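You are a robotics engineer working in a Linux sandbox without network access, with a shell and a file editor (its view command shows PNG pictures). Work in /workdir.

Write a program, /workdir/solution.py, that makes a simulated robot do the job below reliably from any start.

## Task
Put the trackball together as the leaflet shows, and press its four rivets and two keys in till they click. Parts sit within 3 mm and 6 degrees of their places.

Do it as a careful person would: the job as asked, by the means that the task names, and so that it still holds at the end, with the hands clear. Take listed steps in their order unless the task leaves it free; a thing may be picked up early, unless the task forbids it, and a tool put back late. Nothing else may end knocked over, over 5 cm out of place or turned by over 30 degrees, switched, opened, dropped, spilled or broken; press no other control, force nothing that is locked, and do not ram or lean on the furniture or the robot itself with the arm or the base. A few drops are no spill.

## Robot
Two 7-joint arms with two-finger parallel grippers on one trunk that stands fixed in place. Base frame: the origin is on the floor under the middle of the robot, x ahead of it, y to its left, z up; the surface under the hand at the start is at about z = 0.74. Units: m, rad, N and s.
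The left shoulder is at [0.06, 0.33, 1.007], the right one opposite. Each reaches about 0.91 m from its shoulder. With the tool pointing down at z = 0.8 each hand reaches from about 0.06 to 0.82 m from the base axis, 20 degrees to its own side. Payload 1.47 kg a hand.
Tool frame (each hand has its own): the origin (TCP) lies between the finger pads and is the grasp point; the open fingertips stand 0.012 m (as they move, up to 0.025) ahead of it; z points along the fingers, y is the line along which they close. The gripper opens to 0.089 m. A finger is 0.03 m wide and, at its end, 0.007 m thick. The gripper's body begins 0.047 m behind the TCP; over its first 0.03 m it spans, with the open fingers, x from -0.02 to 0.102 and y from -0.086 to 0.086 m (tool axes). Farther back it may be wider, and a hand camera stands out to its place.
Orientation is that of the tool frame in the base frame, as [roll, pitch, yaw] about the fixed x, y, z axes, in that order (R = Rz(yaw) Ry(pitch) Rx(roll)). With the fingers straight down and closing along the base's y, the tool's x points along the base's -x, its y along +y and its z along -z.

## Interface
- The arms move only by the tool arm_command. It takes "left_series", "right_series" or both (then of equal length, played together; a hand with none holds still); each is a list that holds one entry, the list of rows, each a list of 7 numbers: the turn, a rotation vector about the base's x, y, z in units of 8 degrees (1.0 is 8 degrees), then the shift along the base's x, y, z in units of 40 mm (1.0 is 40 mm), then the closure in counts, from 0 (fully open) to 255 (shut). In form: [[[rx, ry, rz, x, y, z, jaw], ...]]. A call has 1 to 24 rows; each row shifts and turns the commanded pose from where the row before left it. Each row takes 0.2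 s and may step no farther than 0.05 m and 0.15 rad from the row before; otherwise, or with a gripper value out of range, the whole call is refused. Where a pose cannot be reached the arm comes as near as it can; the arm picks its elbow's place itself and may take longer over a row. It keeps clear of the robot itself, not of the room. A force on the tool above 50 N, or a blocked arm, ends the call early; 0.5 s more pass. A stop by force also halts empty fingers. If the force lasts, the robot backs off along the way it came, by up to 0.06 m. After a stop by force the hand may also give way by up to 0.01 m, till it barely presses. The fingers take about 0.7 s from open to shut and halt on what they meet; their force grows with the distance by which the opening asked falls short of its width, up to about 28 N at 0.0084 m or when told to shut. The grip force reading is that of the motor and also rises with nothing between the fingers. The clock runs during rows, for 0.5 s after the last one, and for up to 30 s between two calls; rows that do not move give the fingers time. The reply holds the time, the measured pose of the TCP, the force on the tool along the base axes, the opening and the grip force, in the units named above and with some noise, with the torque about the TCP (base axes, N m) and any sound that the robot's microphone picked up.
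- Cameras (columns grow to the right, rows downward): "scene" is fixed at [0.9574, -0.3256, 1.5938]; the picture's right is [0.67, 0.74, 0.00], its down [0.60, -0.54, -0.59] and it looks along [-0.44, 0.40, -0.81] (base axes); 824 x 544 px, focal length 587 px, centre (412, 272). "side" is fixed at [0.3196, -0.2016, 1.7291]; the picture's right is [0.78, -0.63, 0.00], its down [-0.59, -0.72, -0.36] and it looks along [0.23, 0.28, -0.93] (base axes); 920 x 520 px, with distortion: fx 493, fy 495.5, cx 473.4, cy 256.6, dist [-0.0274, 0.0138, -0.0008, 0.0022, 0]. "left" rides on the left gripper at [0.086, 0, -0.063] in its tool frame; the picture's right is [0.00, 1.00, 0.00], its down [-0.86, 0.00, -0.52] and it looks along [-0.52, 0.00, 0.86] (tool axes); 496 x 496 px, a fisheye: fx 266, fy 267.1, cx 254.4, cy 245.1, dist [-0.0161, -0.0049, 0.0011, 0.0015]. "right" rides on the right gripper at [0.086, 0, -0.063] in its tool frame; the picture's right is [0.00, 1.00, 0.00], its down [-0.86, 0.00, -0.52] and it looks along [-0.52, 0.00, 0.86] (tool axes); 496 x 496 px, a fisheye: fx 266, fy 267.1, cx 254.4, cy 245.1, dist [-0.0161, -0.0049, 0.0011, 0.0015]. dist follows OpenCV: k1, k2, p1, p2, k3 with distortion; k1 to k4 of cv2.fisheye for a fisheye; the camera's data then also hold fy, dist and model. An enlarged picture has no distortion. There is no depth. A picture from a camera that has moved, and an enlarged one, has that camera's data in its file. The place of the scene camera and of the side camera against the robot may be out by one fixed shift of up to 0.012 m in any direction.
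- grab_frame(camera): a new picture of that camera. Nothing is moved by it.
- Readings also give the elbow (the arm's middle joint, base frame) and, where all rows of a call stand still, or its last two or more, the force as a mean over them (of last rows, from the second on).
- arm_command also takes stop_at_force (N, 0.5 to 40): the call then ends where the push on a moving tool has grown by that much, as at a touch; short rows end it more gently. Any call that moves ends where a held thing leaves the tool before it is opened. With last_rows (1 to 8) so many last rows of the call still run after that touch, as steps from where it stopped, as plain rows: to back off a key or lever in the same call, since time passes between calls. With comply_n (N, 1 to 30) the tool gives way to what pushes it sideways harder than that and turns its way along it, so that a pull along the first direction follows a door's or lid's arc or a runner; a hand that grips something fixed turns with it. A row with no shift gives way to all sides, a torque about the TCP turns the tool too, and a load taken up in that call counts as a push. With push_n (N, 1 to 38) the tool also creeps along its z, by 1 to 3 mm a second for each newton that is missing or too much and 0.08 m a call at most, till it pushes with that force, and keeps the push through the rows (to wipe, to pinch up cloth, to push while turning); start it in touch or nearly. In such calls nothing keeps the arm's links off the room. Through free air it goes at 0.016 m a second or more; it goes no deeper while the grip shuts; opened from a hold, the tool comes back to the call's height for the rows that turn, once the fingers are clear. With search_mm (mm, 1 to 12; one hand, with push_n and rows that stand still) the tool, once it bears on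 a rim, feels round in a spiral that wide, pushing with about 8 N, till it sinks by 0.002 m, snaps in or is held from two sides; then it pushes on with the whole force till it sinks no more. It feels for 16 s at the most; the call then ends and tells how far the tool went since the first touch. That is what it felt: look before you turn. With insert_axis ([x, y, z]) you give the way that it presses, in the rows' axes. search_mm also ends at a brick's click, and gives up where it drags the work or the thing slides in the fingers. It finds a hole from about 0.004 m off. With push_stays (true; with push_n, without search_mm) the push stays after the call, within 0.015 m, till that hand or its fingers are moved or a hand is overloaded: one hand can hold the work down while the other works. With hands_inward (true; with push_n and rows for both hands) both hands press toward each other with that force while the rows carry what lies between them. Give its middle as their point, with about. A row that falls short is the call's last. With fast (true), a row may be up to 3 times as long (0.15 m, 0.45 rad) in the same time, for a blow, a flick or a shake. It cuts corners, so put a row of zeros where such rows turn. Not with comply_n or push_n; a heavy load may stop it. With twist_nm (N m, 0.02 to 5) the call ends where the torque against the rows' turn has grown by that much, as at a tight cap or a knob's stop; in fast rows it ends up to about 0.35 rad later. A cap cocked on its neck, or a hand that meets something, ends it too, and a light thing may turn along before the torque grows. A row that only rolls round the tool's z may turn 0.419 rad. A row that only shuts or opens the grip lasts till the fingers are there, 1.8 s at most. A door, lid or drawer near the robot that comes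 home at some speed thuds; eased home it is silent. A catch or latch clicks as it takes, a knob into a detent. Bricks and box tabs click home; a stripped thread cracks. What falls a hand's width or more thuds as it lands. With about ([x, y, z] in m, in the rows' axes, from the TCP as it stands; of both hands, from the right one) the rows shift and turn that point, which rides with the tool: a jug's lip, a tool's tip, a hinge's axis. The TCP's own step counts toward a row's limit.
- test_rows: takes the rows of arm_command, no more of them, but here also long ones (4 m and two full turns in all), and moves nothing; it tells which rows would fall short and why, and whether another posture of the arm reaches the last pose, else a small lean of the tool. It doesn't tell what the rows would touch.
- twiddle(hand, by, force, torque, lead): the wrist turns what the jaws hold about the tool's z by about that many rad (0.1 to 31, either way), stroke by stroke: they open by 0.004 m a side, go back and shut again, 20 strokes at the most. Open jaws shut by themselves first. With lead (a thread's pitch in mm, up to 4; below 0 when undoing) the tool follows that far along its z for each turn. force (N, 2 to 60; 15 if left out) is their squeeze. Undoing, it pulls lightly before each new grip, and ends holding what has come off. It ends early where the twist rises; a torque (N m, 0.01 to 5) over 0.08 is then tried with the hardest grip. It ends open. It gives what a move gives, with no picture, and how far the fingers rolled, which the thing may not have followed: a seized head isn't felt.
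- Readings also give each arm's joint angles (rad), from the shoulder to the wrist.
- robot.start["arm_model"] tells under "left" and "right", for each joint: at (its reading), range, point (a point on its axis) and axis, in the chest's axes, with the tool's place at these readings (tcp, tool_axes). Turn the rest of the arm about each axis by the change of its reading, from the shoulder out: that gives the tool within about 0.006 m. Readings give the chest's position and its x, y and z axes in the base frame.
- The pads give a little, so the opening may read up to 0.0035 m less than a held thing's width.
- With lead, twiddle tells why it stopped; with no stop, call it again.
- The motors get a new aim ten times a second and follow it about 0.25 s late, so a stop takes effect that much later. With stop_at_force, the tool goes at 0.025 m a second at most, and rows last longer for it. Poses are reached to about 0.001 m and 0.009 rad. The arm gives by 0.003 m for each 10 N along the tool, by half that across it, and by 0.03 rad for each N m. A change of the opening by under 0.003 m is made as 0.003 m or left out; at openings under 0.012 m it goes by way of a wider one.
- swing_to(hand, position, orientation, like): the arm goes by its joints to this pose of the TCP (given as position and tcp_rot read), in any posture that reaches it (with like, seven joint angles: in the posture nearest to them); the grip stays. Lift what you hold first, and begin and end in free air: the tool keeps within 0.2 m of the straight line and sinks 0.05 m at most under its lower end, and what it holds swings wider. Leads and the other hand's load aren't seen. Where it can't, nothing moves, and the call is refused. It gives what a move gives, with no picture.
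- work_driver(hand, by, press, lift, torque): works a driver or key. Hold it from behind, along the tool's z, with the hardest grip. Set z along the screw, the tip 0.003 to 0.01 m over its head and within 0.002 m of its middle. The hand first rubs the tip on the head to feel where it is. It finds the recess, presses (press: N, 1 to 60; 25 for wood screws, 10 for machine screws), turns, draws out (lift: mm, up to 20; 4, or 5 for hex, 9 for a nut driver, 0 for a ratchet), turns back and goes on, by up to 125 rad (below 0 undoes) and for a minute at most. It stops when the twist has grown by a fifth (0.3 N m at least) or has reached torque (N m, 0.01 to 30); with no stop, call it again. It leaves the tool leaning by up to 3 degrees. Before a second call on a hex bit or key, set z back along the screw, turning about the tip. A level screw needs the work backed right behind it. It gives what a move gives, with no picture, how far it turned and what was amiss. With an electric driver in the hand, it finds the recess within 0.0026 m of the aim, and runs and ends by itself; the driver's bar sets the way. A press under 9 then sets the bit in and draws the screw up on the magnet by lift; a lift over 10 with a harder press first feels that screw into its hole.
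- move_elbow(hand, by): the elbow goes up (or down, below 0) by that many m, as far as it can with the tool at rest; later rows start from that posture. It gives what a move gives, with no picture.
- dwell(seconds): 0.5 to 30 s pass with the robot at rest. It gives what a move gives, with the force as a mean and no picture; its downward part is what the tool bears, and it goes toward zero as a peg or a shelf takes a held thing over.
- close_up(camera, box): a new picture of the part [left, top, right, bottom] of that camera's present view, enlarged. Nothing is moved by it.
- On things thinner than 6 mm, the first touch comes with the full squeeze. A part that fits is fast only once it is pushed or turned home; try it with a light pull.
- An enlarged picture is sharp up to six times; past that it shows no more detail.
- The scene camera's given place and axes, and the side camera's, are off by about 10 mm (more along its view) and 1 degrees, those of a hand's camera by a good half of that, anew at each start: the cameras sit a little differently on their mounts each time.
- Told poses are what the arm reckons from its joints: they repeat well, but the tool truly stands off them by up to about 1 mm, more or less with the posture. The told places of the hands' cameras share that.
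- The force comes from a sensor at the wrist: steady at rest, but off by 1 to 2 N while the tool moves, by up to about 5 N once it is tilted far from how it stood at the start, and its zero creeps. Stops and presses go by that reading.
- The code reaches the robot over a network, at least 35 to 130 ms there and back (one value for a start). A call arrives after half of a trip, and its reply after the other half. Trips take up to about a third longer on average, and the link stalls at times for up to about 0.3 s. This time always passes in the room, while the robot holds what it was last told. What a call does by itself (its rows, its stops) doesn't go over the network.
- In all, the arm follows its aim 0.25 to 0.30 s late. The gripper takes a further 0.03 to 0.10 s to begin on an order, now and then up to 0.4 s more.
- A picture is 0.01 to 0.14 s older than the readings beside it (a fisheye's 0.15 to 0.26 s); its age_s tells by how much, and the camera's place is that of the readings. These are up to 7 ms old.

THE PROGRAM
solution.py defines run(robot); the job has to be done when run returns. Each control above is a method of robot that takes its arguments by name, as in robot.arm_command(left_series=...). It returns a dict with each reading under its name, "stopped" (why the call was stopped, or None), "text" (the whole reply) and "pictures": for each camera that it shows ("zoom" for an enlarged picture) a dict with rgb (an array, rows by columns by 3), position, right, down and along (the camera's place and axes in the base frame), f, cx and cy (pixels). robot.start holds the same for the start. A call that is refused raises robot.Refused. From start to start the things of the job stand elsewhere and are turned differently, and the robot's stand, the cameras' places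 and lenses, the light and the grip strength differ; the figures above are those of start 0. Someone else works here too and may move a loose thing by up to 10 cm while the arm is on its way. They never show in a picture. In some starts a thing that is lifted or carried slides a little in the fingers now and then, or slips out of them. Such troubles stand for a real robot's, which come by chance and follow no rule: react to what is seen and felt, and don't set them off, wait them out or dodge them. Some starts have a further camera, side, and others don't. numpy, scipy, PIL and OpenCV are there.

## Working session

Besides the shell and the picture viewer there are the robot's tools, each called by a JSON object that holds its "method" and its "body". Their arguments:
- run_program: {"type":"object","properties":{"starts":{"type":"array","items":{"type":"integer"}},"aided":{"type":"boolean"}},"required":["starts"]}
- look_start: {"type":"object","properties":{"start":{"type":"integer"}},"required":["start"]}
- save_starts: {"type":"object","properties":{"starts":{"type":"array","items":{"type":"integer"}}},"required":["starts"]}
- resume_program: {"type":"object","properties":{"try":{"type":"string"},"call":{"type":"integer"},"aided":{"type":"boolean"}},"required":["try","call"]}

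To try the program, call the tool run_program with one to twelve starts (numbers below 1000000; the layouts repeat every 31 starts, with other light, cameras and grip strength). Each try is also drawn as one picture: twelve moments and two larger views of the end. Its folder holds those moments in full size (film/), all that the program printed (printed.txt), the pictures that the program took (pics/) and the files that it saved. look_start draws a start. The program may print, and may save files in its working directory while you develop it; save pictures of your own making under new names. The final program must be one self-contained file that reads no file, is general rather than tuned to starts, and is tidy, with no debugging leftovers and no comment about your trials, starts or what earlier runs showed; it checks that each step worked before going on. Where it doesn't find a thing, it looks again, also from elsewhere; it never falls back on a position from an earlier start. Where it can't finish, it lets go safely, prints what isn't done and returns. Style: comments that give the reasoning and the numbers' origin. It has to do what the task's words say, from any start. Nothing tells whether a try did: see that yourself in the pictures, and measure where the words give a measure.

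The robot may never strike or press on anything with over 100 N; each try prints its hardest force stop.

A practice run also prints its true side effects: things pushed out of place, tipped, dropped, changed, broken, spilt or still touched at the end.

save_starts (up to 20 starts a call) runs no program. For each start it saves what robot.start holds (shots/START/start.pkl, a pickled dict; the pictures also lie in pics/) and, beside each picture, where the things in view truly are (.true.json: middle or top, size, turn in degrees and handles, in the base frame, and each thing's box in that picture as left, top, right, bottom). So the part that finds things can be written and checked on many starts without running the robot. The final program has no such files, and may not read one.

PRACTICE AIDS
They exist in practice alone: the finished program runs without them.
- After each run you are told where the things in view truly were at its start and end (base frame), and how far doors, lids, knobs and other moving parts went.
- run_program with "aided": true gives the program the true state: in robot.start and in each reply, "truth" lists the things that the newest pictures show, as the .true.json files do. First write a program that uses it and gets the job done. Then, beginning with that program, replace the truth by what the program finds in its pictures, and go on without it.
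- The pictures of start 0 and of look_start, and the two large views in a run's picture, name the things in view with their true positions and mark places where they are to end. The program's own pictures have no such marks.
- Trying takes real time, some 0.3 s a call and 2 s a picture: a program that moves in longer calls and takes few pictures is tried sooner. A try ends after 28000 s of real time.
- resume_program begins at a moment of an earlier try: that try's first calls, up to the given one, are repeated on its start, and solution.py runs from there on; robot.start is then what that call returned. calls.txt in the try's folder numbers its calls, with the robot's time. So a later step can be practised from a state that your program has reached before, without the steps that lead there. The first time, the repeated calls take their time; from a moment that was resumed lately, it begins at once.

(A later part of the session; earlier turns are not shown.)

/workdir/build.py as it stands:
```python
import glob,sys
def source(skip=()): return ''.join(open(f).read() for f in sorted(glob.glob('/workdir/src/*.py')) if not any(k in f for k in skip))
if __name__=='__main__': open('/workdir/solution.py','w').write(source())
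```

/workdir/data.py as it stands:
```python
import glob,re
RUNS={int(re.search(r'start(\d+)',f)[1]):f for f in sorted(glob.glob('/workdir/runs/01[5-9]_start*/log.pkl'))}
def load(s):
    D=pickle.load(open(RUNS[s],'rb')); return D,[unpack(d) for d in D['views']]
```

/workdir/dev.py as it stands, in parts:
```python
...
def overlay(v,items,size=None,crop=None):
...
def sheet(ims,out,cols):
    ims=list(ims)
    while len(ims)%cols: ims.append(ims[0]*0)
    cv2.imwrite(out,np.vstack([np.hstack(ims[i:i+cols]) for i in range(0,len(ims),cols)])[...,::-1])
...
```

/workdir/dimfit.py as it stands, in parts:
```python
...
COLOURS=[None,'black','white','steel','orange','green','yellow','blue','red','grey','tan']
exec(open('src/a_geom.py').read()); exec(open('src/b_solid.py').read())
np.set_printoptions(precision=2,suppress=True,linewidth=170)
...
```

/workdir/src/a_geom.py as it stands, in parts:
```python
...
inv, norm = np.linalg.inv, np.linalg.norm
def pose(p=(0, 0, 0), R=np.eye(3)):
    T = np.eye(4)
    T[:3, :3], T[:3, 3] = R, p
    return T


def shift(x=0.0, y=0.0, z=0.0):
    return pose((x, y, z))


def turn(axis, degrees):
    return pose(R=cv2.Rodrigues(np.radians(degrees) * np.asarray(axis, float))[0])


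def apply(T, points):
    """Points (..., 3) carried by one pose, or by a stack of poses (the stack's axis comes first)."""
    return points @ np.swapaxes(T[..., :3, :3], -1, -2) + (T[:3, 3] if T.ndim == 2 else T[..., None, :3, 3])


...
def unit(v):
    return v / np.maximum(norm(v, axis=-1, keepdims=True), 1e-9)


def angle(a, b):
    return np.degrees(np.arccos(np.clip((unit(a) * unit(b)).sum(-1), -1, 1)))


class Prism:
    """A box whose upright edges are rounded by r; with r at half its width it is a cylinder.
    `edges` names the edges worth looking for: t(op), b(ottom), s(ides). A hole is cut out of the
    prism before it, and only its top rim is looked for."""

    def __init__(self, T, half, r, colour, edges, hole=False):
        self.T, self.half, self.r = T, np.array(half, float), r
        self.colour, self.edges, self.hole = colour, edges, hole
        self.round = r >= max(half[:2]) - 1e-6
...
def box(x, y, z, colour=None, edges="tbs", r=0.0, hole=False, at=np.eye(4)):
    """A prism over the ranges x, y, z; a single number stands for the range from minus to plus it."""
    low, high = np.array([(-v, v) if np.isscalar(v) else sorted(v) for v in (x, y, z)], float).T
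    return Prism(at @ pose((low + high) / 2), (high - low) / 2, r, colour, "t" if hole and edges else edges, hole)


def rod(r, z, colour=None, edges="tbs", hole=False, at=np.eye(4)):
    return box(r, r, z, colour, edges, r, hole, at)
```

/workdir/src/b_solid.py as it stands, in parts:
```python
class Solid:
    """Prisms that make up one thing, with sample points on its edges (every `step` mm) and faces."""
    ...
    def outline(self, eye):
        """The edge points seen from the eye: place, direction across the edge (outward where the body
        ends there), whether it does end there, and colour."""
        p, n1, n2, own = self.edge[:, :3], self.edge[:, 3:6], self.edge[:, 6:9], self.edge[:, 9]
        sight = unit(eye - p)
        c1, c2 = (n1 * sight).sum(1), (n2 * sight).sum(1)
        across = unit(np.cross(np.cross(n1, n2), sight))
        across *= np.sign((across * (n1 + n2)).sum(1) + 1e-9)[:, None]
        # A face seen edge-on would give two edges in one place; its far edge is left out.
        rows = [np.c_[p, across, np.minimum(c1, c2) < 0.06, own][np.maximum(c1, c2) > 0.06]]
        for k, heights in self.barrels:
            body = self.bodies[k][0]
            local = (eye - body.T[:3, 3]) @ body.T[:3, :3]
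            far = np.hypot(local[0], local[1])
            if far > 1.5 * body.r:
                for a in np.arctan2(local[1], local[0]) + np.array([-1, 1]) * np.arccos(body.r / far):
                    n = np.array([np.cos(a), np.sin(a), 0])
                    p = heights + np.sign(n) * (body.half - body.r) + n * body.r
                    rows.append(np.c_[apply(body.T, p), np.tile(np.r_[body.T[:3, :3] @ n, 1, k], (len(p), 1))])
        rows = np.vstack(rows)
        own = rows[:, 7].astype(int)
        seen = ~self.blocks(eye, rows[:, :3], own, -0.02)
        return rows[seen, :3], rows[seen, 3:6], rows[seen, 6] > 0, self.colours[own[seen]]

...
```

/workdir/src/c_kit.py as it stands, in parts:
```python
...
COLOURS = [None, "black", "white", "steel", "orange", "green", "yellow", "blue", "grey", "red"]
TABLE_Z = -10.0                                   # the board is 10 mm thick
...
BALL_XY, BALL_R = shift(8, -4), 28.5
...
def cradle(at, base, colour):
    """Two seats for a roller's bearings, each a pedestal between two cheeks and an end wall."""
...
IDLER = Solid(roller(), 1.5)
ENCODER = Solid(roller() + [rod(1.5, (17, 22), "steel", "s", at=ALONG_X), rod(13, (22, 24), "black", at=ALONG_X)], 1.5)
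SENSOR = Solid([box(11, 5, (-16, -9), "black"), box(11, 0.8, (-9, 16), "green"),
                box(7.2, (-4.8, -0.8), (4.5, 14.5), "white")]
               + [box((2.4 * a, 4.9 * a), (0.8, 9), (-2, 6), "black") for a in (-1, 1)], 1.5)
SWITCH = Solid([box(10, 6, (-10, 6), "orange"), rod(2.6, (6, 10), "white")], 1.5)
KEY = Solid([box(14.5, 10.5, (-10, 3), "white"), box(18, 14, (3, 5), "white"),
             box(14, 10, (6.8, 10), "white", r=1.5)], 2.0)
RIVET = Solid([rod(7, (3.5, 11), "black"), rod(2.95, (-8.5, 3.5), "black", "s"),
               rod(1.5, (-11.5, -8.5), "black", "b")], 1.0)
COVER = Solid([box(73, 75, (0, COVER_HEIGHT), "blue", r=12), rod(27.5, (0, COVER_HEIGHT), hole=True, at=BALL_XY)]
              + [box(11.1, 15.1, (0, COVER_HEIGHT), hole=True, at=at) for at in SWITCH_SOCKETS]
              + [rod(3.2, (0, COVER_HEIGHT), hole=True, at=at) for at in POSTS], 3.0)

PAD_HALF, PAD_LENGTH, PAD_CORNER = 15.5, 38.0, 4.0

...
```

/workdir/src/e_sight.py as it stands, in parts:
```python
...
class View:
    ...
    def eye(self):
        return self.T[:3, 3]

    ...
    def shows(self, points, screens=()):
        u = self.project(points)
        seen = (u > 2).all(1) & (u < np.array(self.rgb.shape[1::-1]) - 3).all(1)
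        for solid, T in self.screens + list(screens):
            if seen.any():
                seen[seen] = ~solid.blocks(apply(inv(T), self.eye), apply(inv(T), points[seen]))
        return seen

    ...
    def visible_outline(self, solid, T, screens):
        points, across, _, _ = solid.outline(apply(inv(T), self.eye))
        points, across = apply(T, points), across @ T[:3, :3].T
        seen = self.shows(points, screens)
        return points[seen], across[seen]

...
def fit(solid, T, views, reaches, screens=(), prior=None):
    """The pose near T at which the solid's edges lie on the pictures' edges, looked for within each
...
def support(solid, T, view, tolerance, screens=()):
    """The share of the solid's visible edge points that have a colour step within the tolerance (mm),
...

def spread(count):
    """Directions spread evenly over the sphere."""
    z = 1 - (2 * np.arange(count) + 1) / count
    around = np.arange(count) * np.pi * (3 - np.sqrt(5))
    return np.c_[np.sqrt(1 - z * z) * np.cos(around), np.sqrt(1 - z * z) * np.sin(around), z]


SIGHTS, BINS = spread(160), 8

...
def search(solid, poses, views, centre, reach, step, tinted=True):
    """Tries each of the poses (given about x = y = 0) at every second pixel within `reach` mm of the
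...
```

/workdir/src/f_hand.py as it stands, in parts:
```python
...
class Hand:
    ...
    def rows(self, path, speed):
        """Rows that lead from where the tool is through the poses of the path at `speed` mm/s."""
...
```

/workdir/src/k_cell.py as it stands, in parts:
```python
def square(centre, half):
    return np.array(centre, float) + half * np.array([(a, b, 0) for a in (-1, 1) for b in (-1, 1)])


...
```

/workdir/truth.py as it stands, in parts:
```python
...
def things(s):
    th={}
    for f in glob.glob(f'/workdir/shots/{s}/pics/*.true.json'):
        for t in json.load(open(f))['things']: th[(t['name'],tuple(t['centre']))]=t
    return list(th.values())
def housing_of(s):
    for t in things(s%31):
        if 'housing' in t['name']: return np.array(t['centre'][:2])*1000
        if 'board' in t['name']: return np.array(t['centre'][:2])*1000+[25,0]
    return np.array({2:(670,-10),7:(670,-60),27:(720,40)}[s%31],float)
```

View /workdir/v/m0.png

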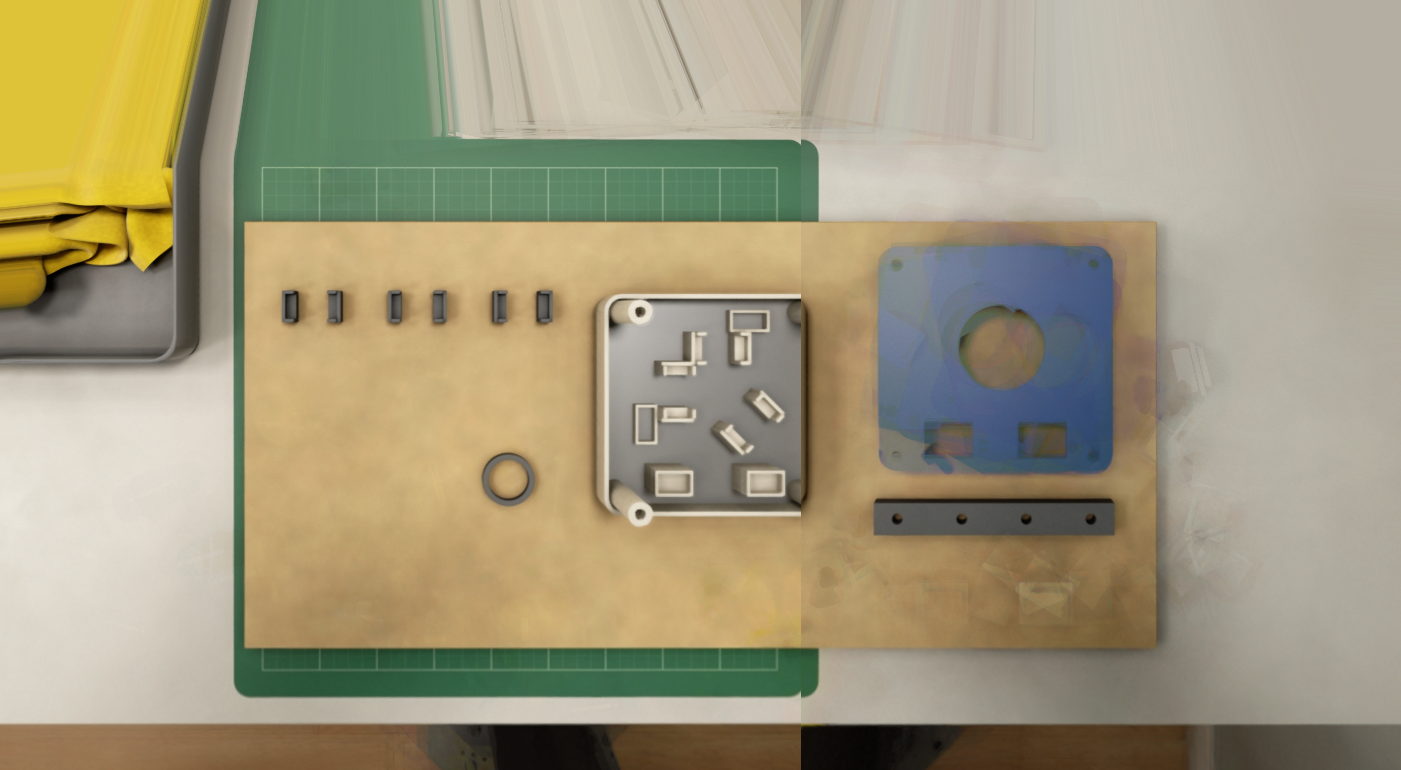

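View /workdir/v/m1.png

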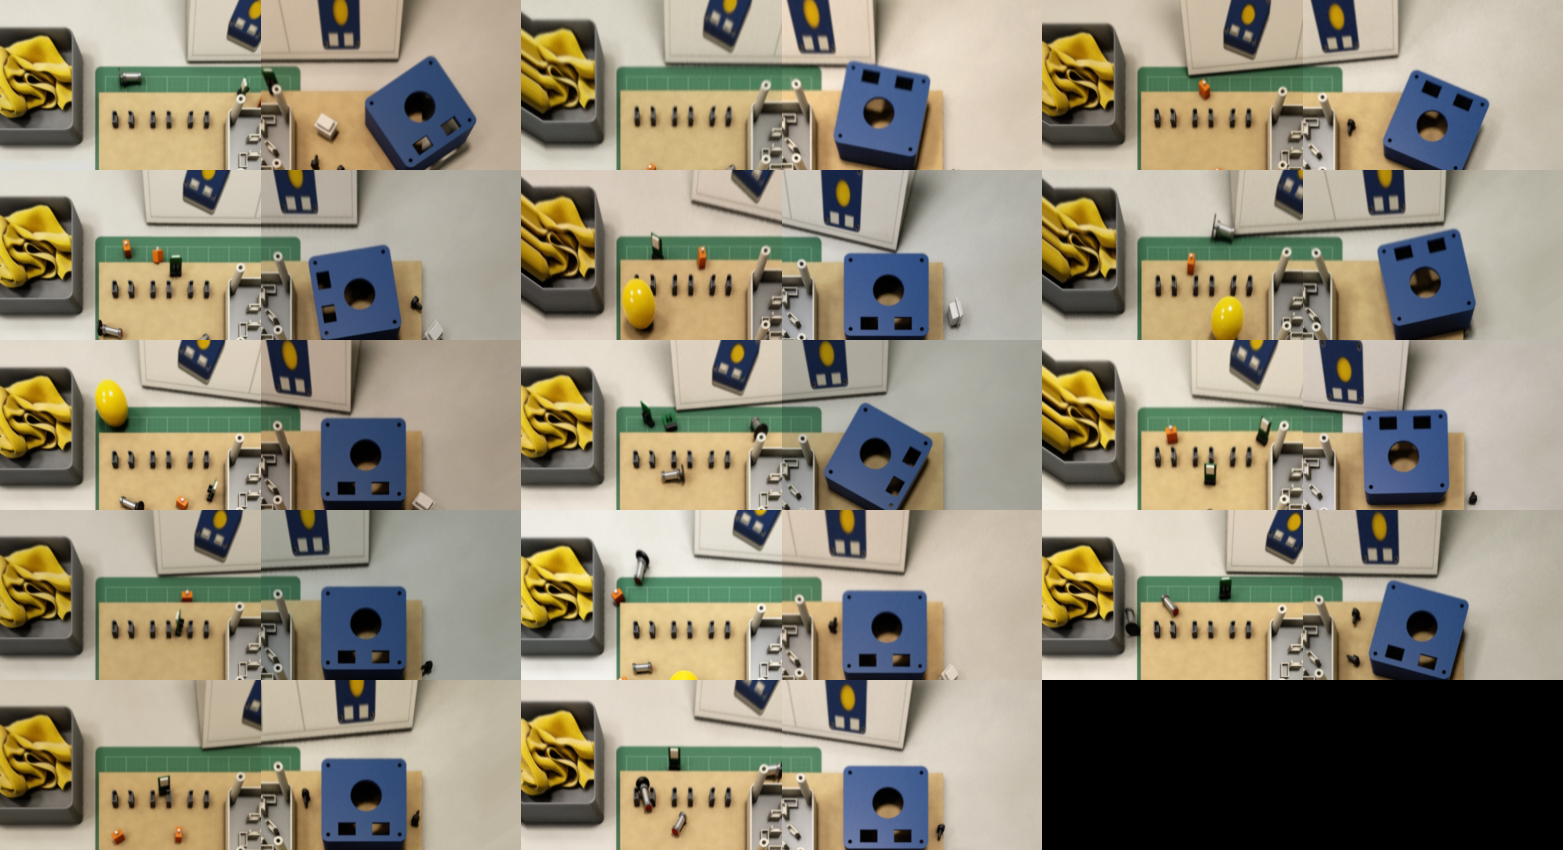

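```bash
cd /workdir && cat > t5.py <<'E'
import build,sys; exec(build.source()); exec(open('dev.py').read()); exec(open('data.py').read())
def dims(make,d,views,steps,tol,T=np.eye(4),step=2):
    def sc(d):
        s=Solid(make(d),step); r=np.array([support(s,T,v,t) for v in views]); return (r[:,0]*r[:,1]).sum()/r[:,1].sum()
    for st,t in zip(steps,tol):
        best=sc(d)
        for rep in range(2):
            for k in d:
                for sg in (1,-1):
                    while True:
                        e={**d,k:d[k]+sg*st}; x=sc(e)
                        if x>best: best,d=x,e
                        else: break
    print({k:round(v,1) for k,v in d.items()},round(best,2)); return d
D,V=load(11); ims=[]
def ring(d): return [rod(d['r'],(0,d['h']),'black','t',at=shift(d['x'],d['y'])),rod(d['ri'],(0,d['h']),hole=True,at=shift(d['x'],d['y']))]
d=dims(ring,dict(x=-55,y=135,r=18,ri=13.5,h=4),V[:4],(1,.5,.25),(1.5,.7,.4)); ims+=[overlay(v,[(Solid(ring(d)),np.eye(4))],300,(np.array([-55,135,0]),30)) for v in V[:2]]
def cr(d): return sum([cradle(shift(d['x'],d['y']+k*d['s'])@turn(Z,90),d['b'],'black') for k in (-1,0,1)],[])
d=dims(cr,dict(x=65,y=198,s=72,b=0),V[:4],(1,.5,.25),(1.5,.7,.4)); ims+=[overlay(v,[(Solid(cr(d)),np.eye(4))],300,(np.array([65,198,0]),30)) for v in V[:3]]
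def tray(d): return [box((d['x0'],d['x1']),(d['y0'],520),(-10,d['h']),'grey','ts',r=d['r'])]
D,V=load(1)
d=dims(tray,dict(x0=25,x1=225,y0=350,h=35,r=18),V[:4],(3,1.5,.5),(4,2,1),step=6); ims+=[overlay(v,[(Solid(tray(d),4),np.eye(4))],300,(np.array([125,380,0]),150)) for v in V[:4]]
def leaf(d): return [box((0,2),d['w'],(0,300),'white','bs',at=shift(d['x'],d['y'],-10)@turn(Z,d['a'])@turn(Y,d['t']))]
for s,x,y,a in ((1,190,-65,0),(4,210,18,0),(13,205,-90,5)):
    D,V=load(s); d=dims(leaf,dict(x=x,y=y,a=a,t=30,w=210),V,(4,2,1,.5),(6,3,1.5,1),step=6); ims+=[overlay(v,[(Solid(leaf(d),4),np.eye(4))],300,(np.array([200,y+q,0]),150)) for v,q in ((V[0],150),(V[4],-150))]
sheet(ims,'v/m0.png',5)
E
time python3 t5.py
```

```text
{'x': -55, 'y': 135, 'r': 18, 'ri': 14.0, 'h': 5} 0.7
{'x': 65, 'y': 198, 's': 72, 'b': -0.5} 0.63
{'x0': 28.0, 'x1': 206.5, 'y0': 352.0, 'h': 33.5, 'r': 13.5} 0.65
{'x': 192, 'y': -63.5, 'a': 0.5, 't': 29, 'w': 210} 0.66
{'x': 204.5, 'y': 16.5, 'a': -0.5, 't': 31.0, 'w': 209.5} 0.71
{'x': 196, 'y': -97.5, 'a': 5.5, 't': 29, 'w': 205.5} 0.73
real	0m26.694s
user	0m28.947s
sys	0m2.408s
```

View /workdir/v/m0.png

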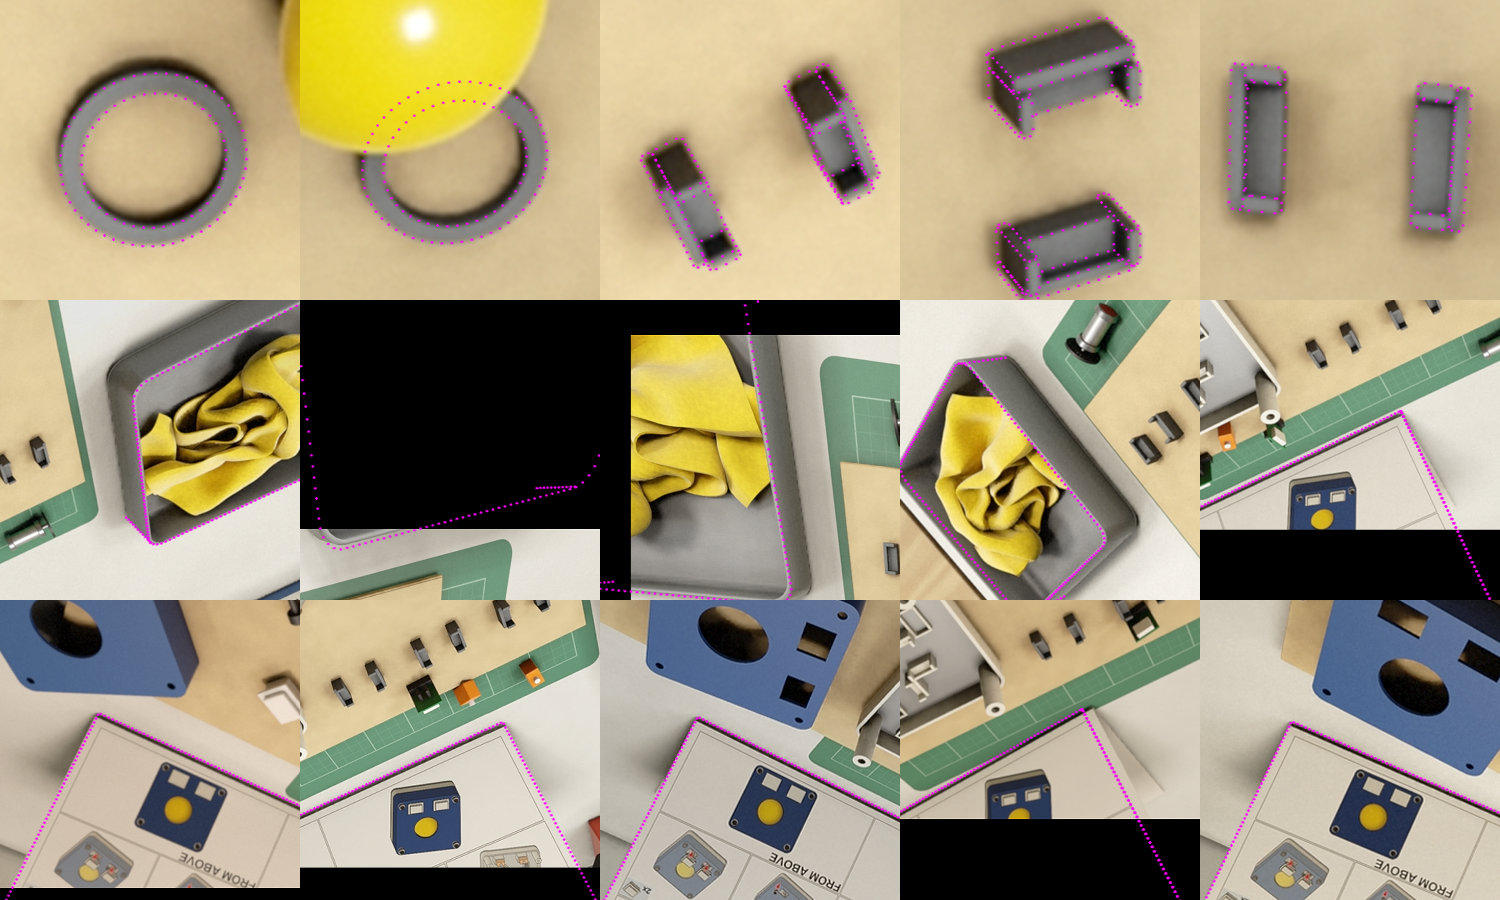

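```bash
cd /workdir
python3 - <<'E'
s=open('src/b_solid.py').read()
s+='''

class Sphere:
    """A ball, with the same means as a Solid."""

    def __init__(self, radius, colour):
        self.radius, self.colour = radius, COLOURS.index(colour)
        self.T, self.half, self.bodies = np.eye(4), np.full(3, radius), [(self, [])]
        self.face = np.c_[radius * spread(400), spread(400)]

    def distance(self, points):
        return norm(points, axis=-1) - self.radius

    def blocks(self, eye, points):
        ray = points - eye
        nearest = eye + ray * np.clip(-(ray @ eye) / (ray * ray).sum(1), 0, 1)[:, None]
        return norm(nearest, axis=1) < self.radius

    def outline(self, eye):
        first = unit(np.cross(eye, [0.36, 0.48, 0.8]))
        around, rise = np.linspace(0, 2 * np.pi, 90, endpoint=False)[:, None], self.radius / norm(eye)
        out = (first * np.cos(around) + np.cross(unit(eye), first) * np.sin(around)) * np.sqrt(1 - rise ** 2) + rise * unit(eye)
        return self.radius * out, out

    def surface(self, eye):
        facing = self.face[:, 3:] @ unit(eye)
        return self.face[facing > 0.3, :3], np.full((facing > 0.3).sum(), self.colour), facing[facing > 0.3]
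'''
s=s.replace('''        """The edge points seen from the eye: place, direction across the edge (outward where the body
        ends there), whether it does end there, and colour."""''','''        """The edge points seen from the eye, and the directions across the edges there."""''')
s=s.replace("rows = [np.c_[p, across, np.minimum(c1, c2) < 0.06, own][np.maximum(c1, c2) > 0.06]]","rows = [np.c_[p, across, own][np.maximum(c1, c2) > 0.06]]")
s=s.replace("np.r_[body.T[:3, :3] @ n, 1, k]","np.r_[body.T[:3, :3] @ n, k]")
s=s.replace('''        own = rows[:, 7].astype(int)
        seen = ~self.blocks(eye, rows[:, :3], own, -0.02)
        return rows[seen, :3], rows[seen, 3:6], rows[seen, 6] > 0, self.colours[own[seen]]''','''        seen = ~self.blocks(eye, rows[:, :3], rows[:, 6].astype(int), -0.02)
        return rows[seen, :3], rows[seen, 3:6]''')
open('src/b_solid.py','w').write(s)
s=open('src/e_sight.py').read()
s=s.replace("points, across, _, _ = solid","points, across = solid")
i=s.index('def spread('); j=s.index('SIGHTS, BINS')
sp=s[i:j]; s=s[:i]+s[j:]
open('src/e_sight.py','w').write(s)
s=open('src/a_geom.py').read()
s=s.replace("class Prism:",sp+"class Prism:")
open('src/a_geom.py','w').write(s)
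s=open('src/c_kit.py').read()
s=s.replace('''PAD_HALF, PAD_LENGTH, PAD_CORNER''','''BALL = Sphere(BALL_R, "yellow")

# The housing is fixed on a board, which also bears spare cradles, a ring and a rack for rivets.
BOARD = Solid([box((-175, 125), 320, (TABLE_Z, 0), edges="")], 40)
FIXTURES = Solid([prism for y in (126, 198, 270) for prism in cradle(shift(65, y) @ turn(Z, 90), 0, "grey")]
                 + [rod(18, (0, 5), "grey", at=shift(-55, 135)), rod(14, (0, 5), hole=True, at=shift(-55, 135)),
                    box((-91, -69), (-287, -123), (0, 9.3), "grey")], 2.0)
# Beside the board stand a tray and the leaflet, an A3 sheet that leans back by 30 degrees.
TRAY = Solid([box(90, 70, (0, 44), "grey", "ts", r=13)], 5)
LEAFLET = Solid([box((0, 3), 210, (0, 297), "white", "bs", at=turn(Y, 30))], 8)

PAD_HALF, PAD_LENGTH, PAD_CORNER''')
open('src/c_kit.py','w').write(s)
E
cat > t6.py <<'E'
# bootstrap: edge-only fits at the true places; collects colours
import build,sys,truth; exec(build.source()); exec(open('dev.py').read()); exec(open('data.py').read())
K={'encoder':ENCODER,'idler':IDLER,'sensor':SENSOR,'switch':SWITCH,'key':KEY,'rivet':RIVET,'ball':BALL,'cover':COVER}
def upright(up): return pose(R=Rotation.align_vectors([Z],[unit(np.array(up,float))])[0].as_matrix())
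lat=[u for u in itertools.product((-1,-.4,0,.4,1),repeat=3) if max(map(abs,u))==1]
out={}; ims=[]
for s in sorted(RUNS):
    D,V=load(s); H=np.r_[truth.housing_of(s),750]; out[s]=[]
    for t in truth.things(s):
        k=[k for k in K if k in t['name']]
        if not k: continue
        k=k[0]; c=np.array(t['centre'])*1000-H; S=K[k]
        ups={'encoder':[(a,0,1) for a in np.arange(-.6,.61,.15)],'idler':[(a,0,1) for a in np.arange(0,.7,.15)],'rivet':[(np.sin(a),0,np.cos(a)) for a in np.radians(range(0,181,15))],'ball':[Z],'cover':[Z]}.get(k) or [u for u in lat if abs(angle(np.array(u,float),Z)-t['tilt'])<16]
        off={'encoder':(3.5,0,0),'sensor':(0,2,0),'cover':(0,0,16.5)}.get(k,(0,0,0))
        P=np.array([shift(z=c[2])@turn(Z,a)@upright(u)@shift(*-np.array(off)) for u in ups for a in range(0,360,4 if k=='cover' else 10)])
        vs=[v for v in V if v.shows(square(c,20)).all()]; vs=sorted(vs,key=lambda v:norm(v.eye-c))[:4]
        P,sc=search(S,P,vs,c,1.5,.7,False); T=fit(S,P[0],vs,(2.5,2,1.5,1.2))
        out[s].append((k,T)); sup=np.mean([support(S,T,v,.7)[0] for v in vs])
        if s in (4,5,8): ims.append(overlay(vs[0],[(S,T)],160,(c,S.radius*1.1)))
        if norm(apply(T,np.array(off,float))-c)>2 or sup<.55: print(s,k,c,apply(T,np.array(off,float))-c,round(sup,2),len(vs))
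pickle.dump(out,open('boot.pkl','wb')); sheet(ims,'v/m0.png',9)
E
time python3 t6.py
```

```text
1 ball [  47. -307.   16.] [1.58 1.62 0.51] 0.2 4
1 ball [ 0.  0. 27.] [-1.35  0.75 -1.82] 0.15 4
2 ball [  47. -203.   16.] [-3.74  1.43 -0.13] 0.24 4
3 ball [  37. -256.   16.] [-2.29  2.16 -0.73] 0.28 4
3 ball [ 0.  0. 27.] [-1.39  1.49 -1.91] 0.17 4
4 ball [  25. -190.   16.] [-1.36 -4.1   0.84] 0.22 4
4 ball [-25.   0.   2.] [-0.45  1.96 -0.88] 0.15 4
5 ball [  30. -205.   16.] [ 3.37 -3.31 -2.71] 0.23 4
5 ball [-25.   0.   2.] [0.27 1.26 0.01] 0.15 4
6 ball [  48. -246.   16.] [-5.41  1.53  0.41] 0.22 4
6 ball [-25.   0.   2.] [-0.28  1.57 -1.01] 0.15 4
7 ball [  30. -205.   16.] [ 1.32 -3.13 -3.17] 0.17 4
8 ball [  47. -190.   16.] [ 2.32  1.13 -1.15] 0.2 4
8 ball [ 0.  0. 27.] [-1.34  1.36 -0.85] 0.17 4
9 ball [  57. -201.   16.] [-5.81  2.01  2.88] 0.33 4
9 ball [-25.   0.   2.] [-0.09  1.65 -0.77] 0.14 4
10 ball [  30. -205.   16.] [ 2.67 -2.62 -1.22] 0.16 4
10 ball [ 0.  0. 27.] [-1.92  2.6   1.24] 0.18 4
11 ball [  30. -205.   16.] [ 2.33 -2.55 -3.34] 0.21 4
11 key [ -29. -327.    7.] [-0.61 -0.85 -0.25] 0.51 4
11 ball [ 0.  0. 27.] [-0.49 -1.19 -0.41] 0.17 4
12 ball [  34. -230.   16.] [ 1.16 -3.02 -1.73] 0.22 4
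12 ball [ 0.  0. 27.] [-1.21  1.89  0.29] 0.18 4
13 ball [  30. -205.   16.] [ 2.04 -2.96 -2.3 ] 0.18 4
13 ball [ 0.  0. 27.] [-1.38 -0.44 -2.11] 0.17 4
22 ball [  30. -205.   16.] [ 3.23 -2.89 -4.89] 0.21 4
22 key [ -47. -361.    0.] [-0.1  -0.47 -0.88] 0.52 3
22 key [-114. -362.    0.] [-0.17 -0.52 -0.68] 0.53 4
22 ball [ 0.  0. 27.] [-1.42 -0.03 -0.93] 0.17 4
real	0m35.246s
user	0m42.005s
sys	0m1.993s
```

View /workdir/v/m0.png

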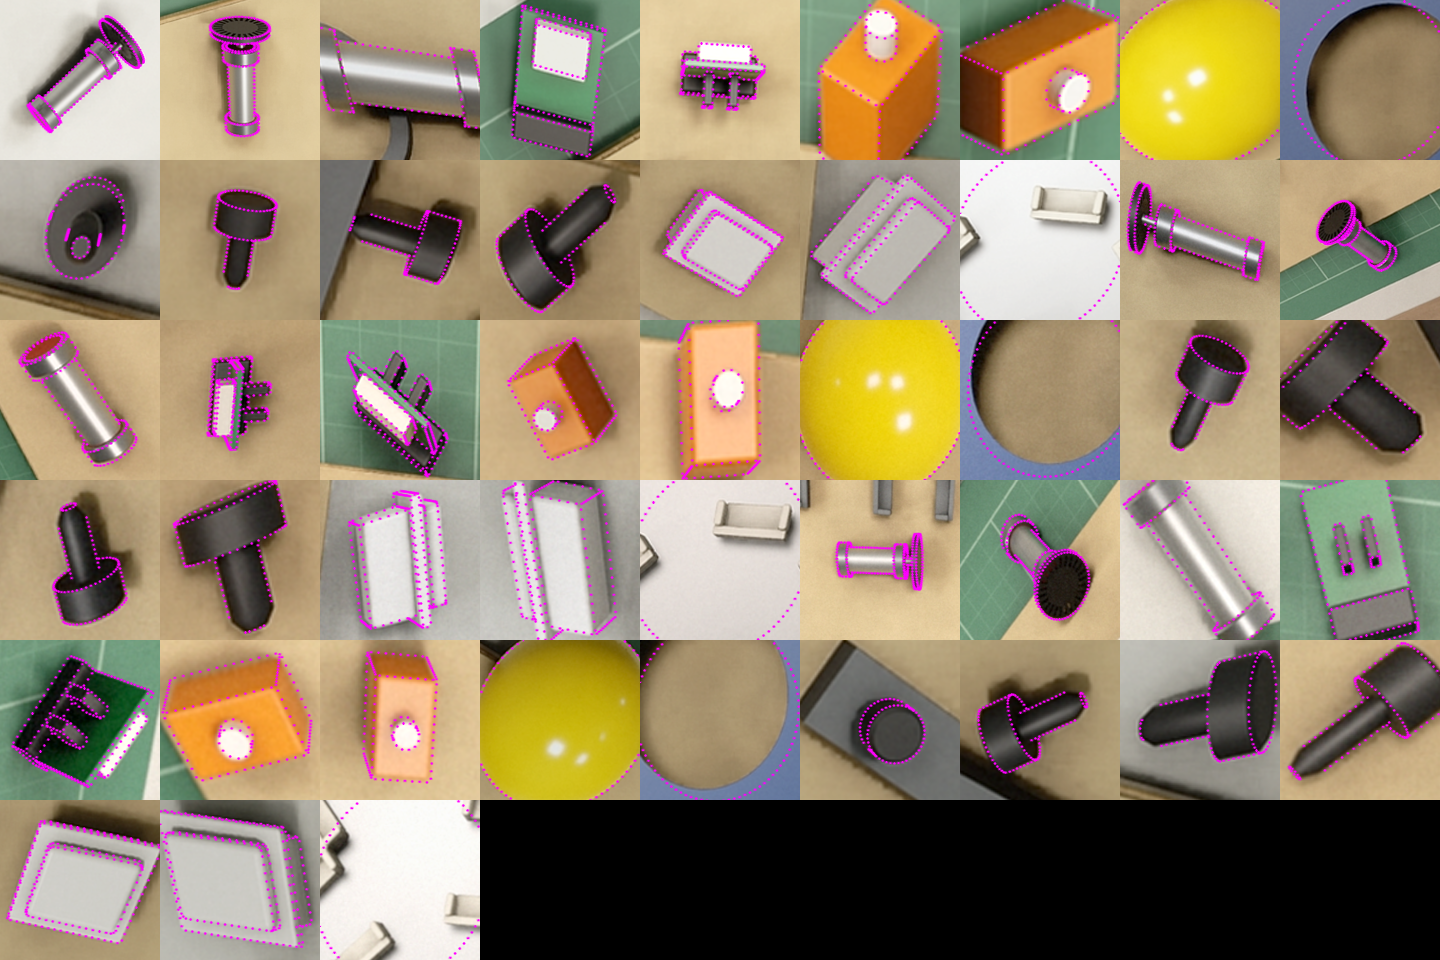

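```bash
cd /workdir && ls && wc -l src/*.py
```

```text
__pycache__
boot.pkl
build.py
cal0.py
cal14.npy
data.py
dev.py
dimfit.py
fith.py
fith2.py
fitp.py
hfit.pkl
hfit2.pkl
kin0.py
lib0.py
mk.py
mont.py
pics
r1.py
r2.py
rec.py
runs
shots
solution.py
src
start0
summ.py
summ.txt
t1.py
t2.py
t3.py
t4.py
t5.py
t6.py
truth.py
v
  106 src/a_geom.py
  139 src/b_solid.py
  109 src/c_kit.py
   65 src/d_arm.py
  156 src/e_sight.py
  146 src/f_hand.py
   77 src/k_cell.py
  798 total
```

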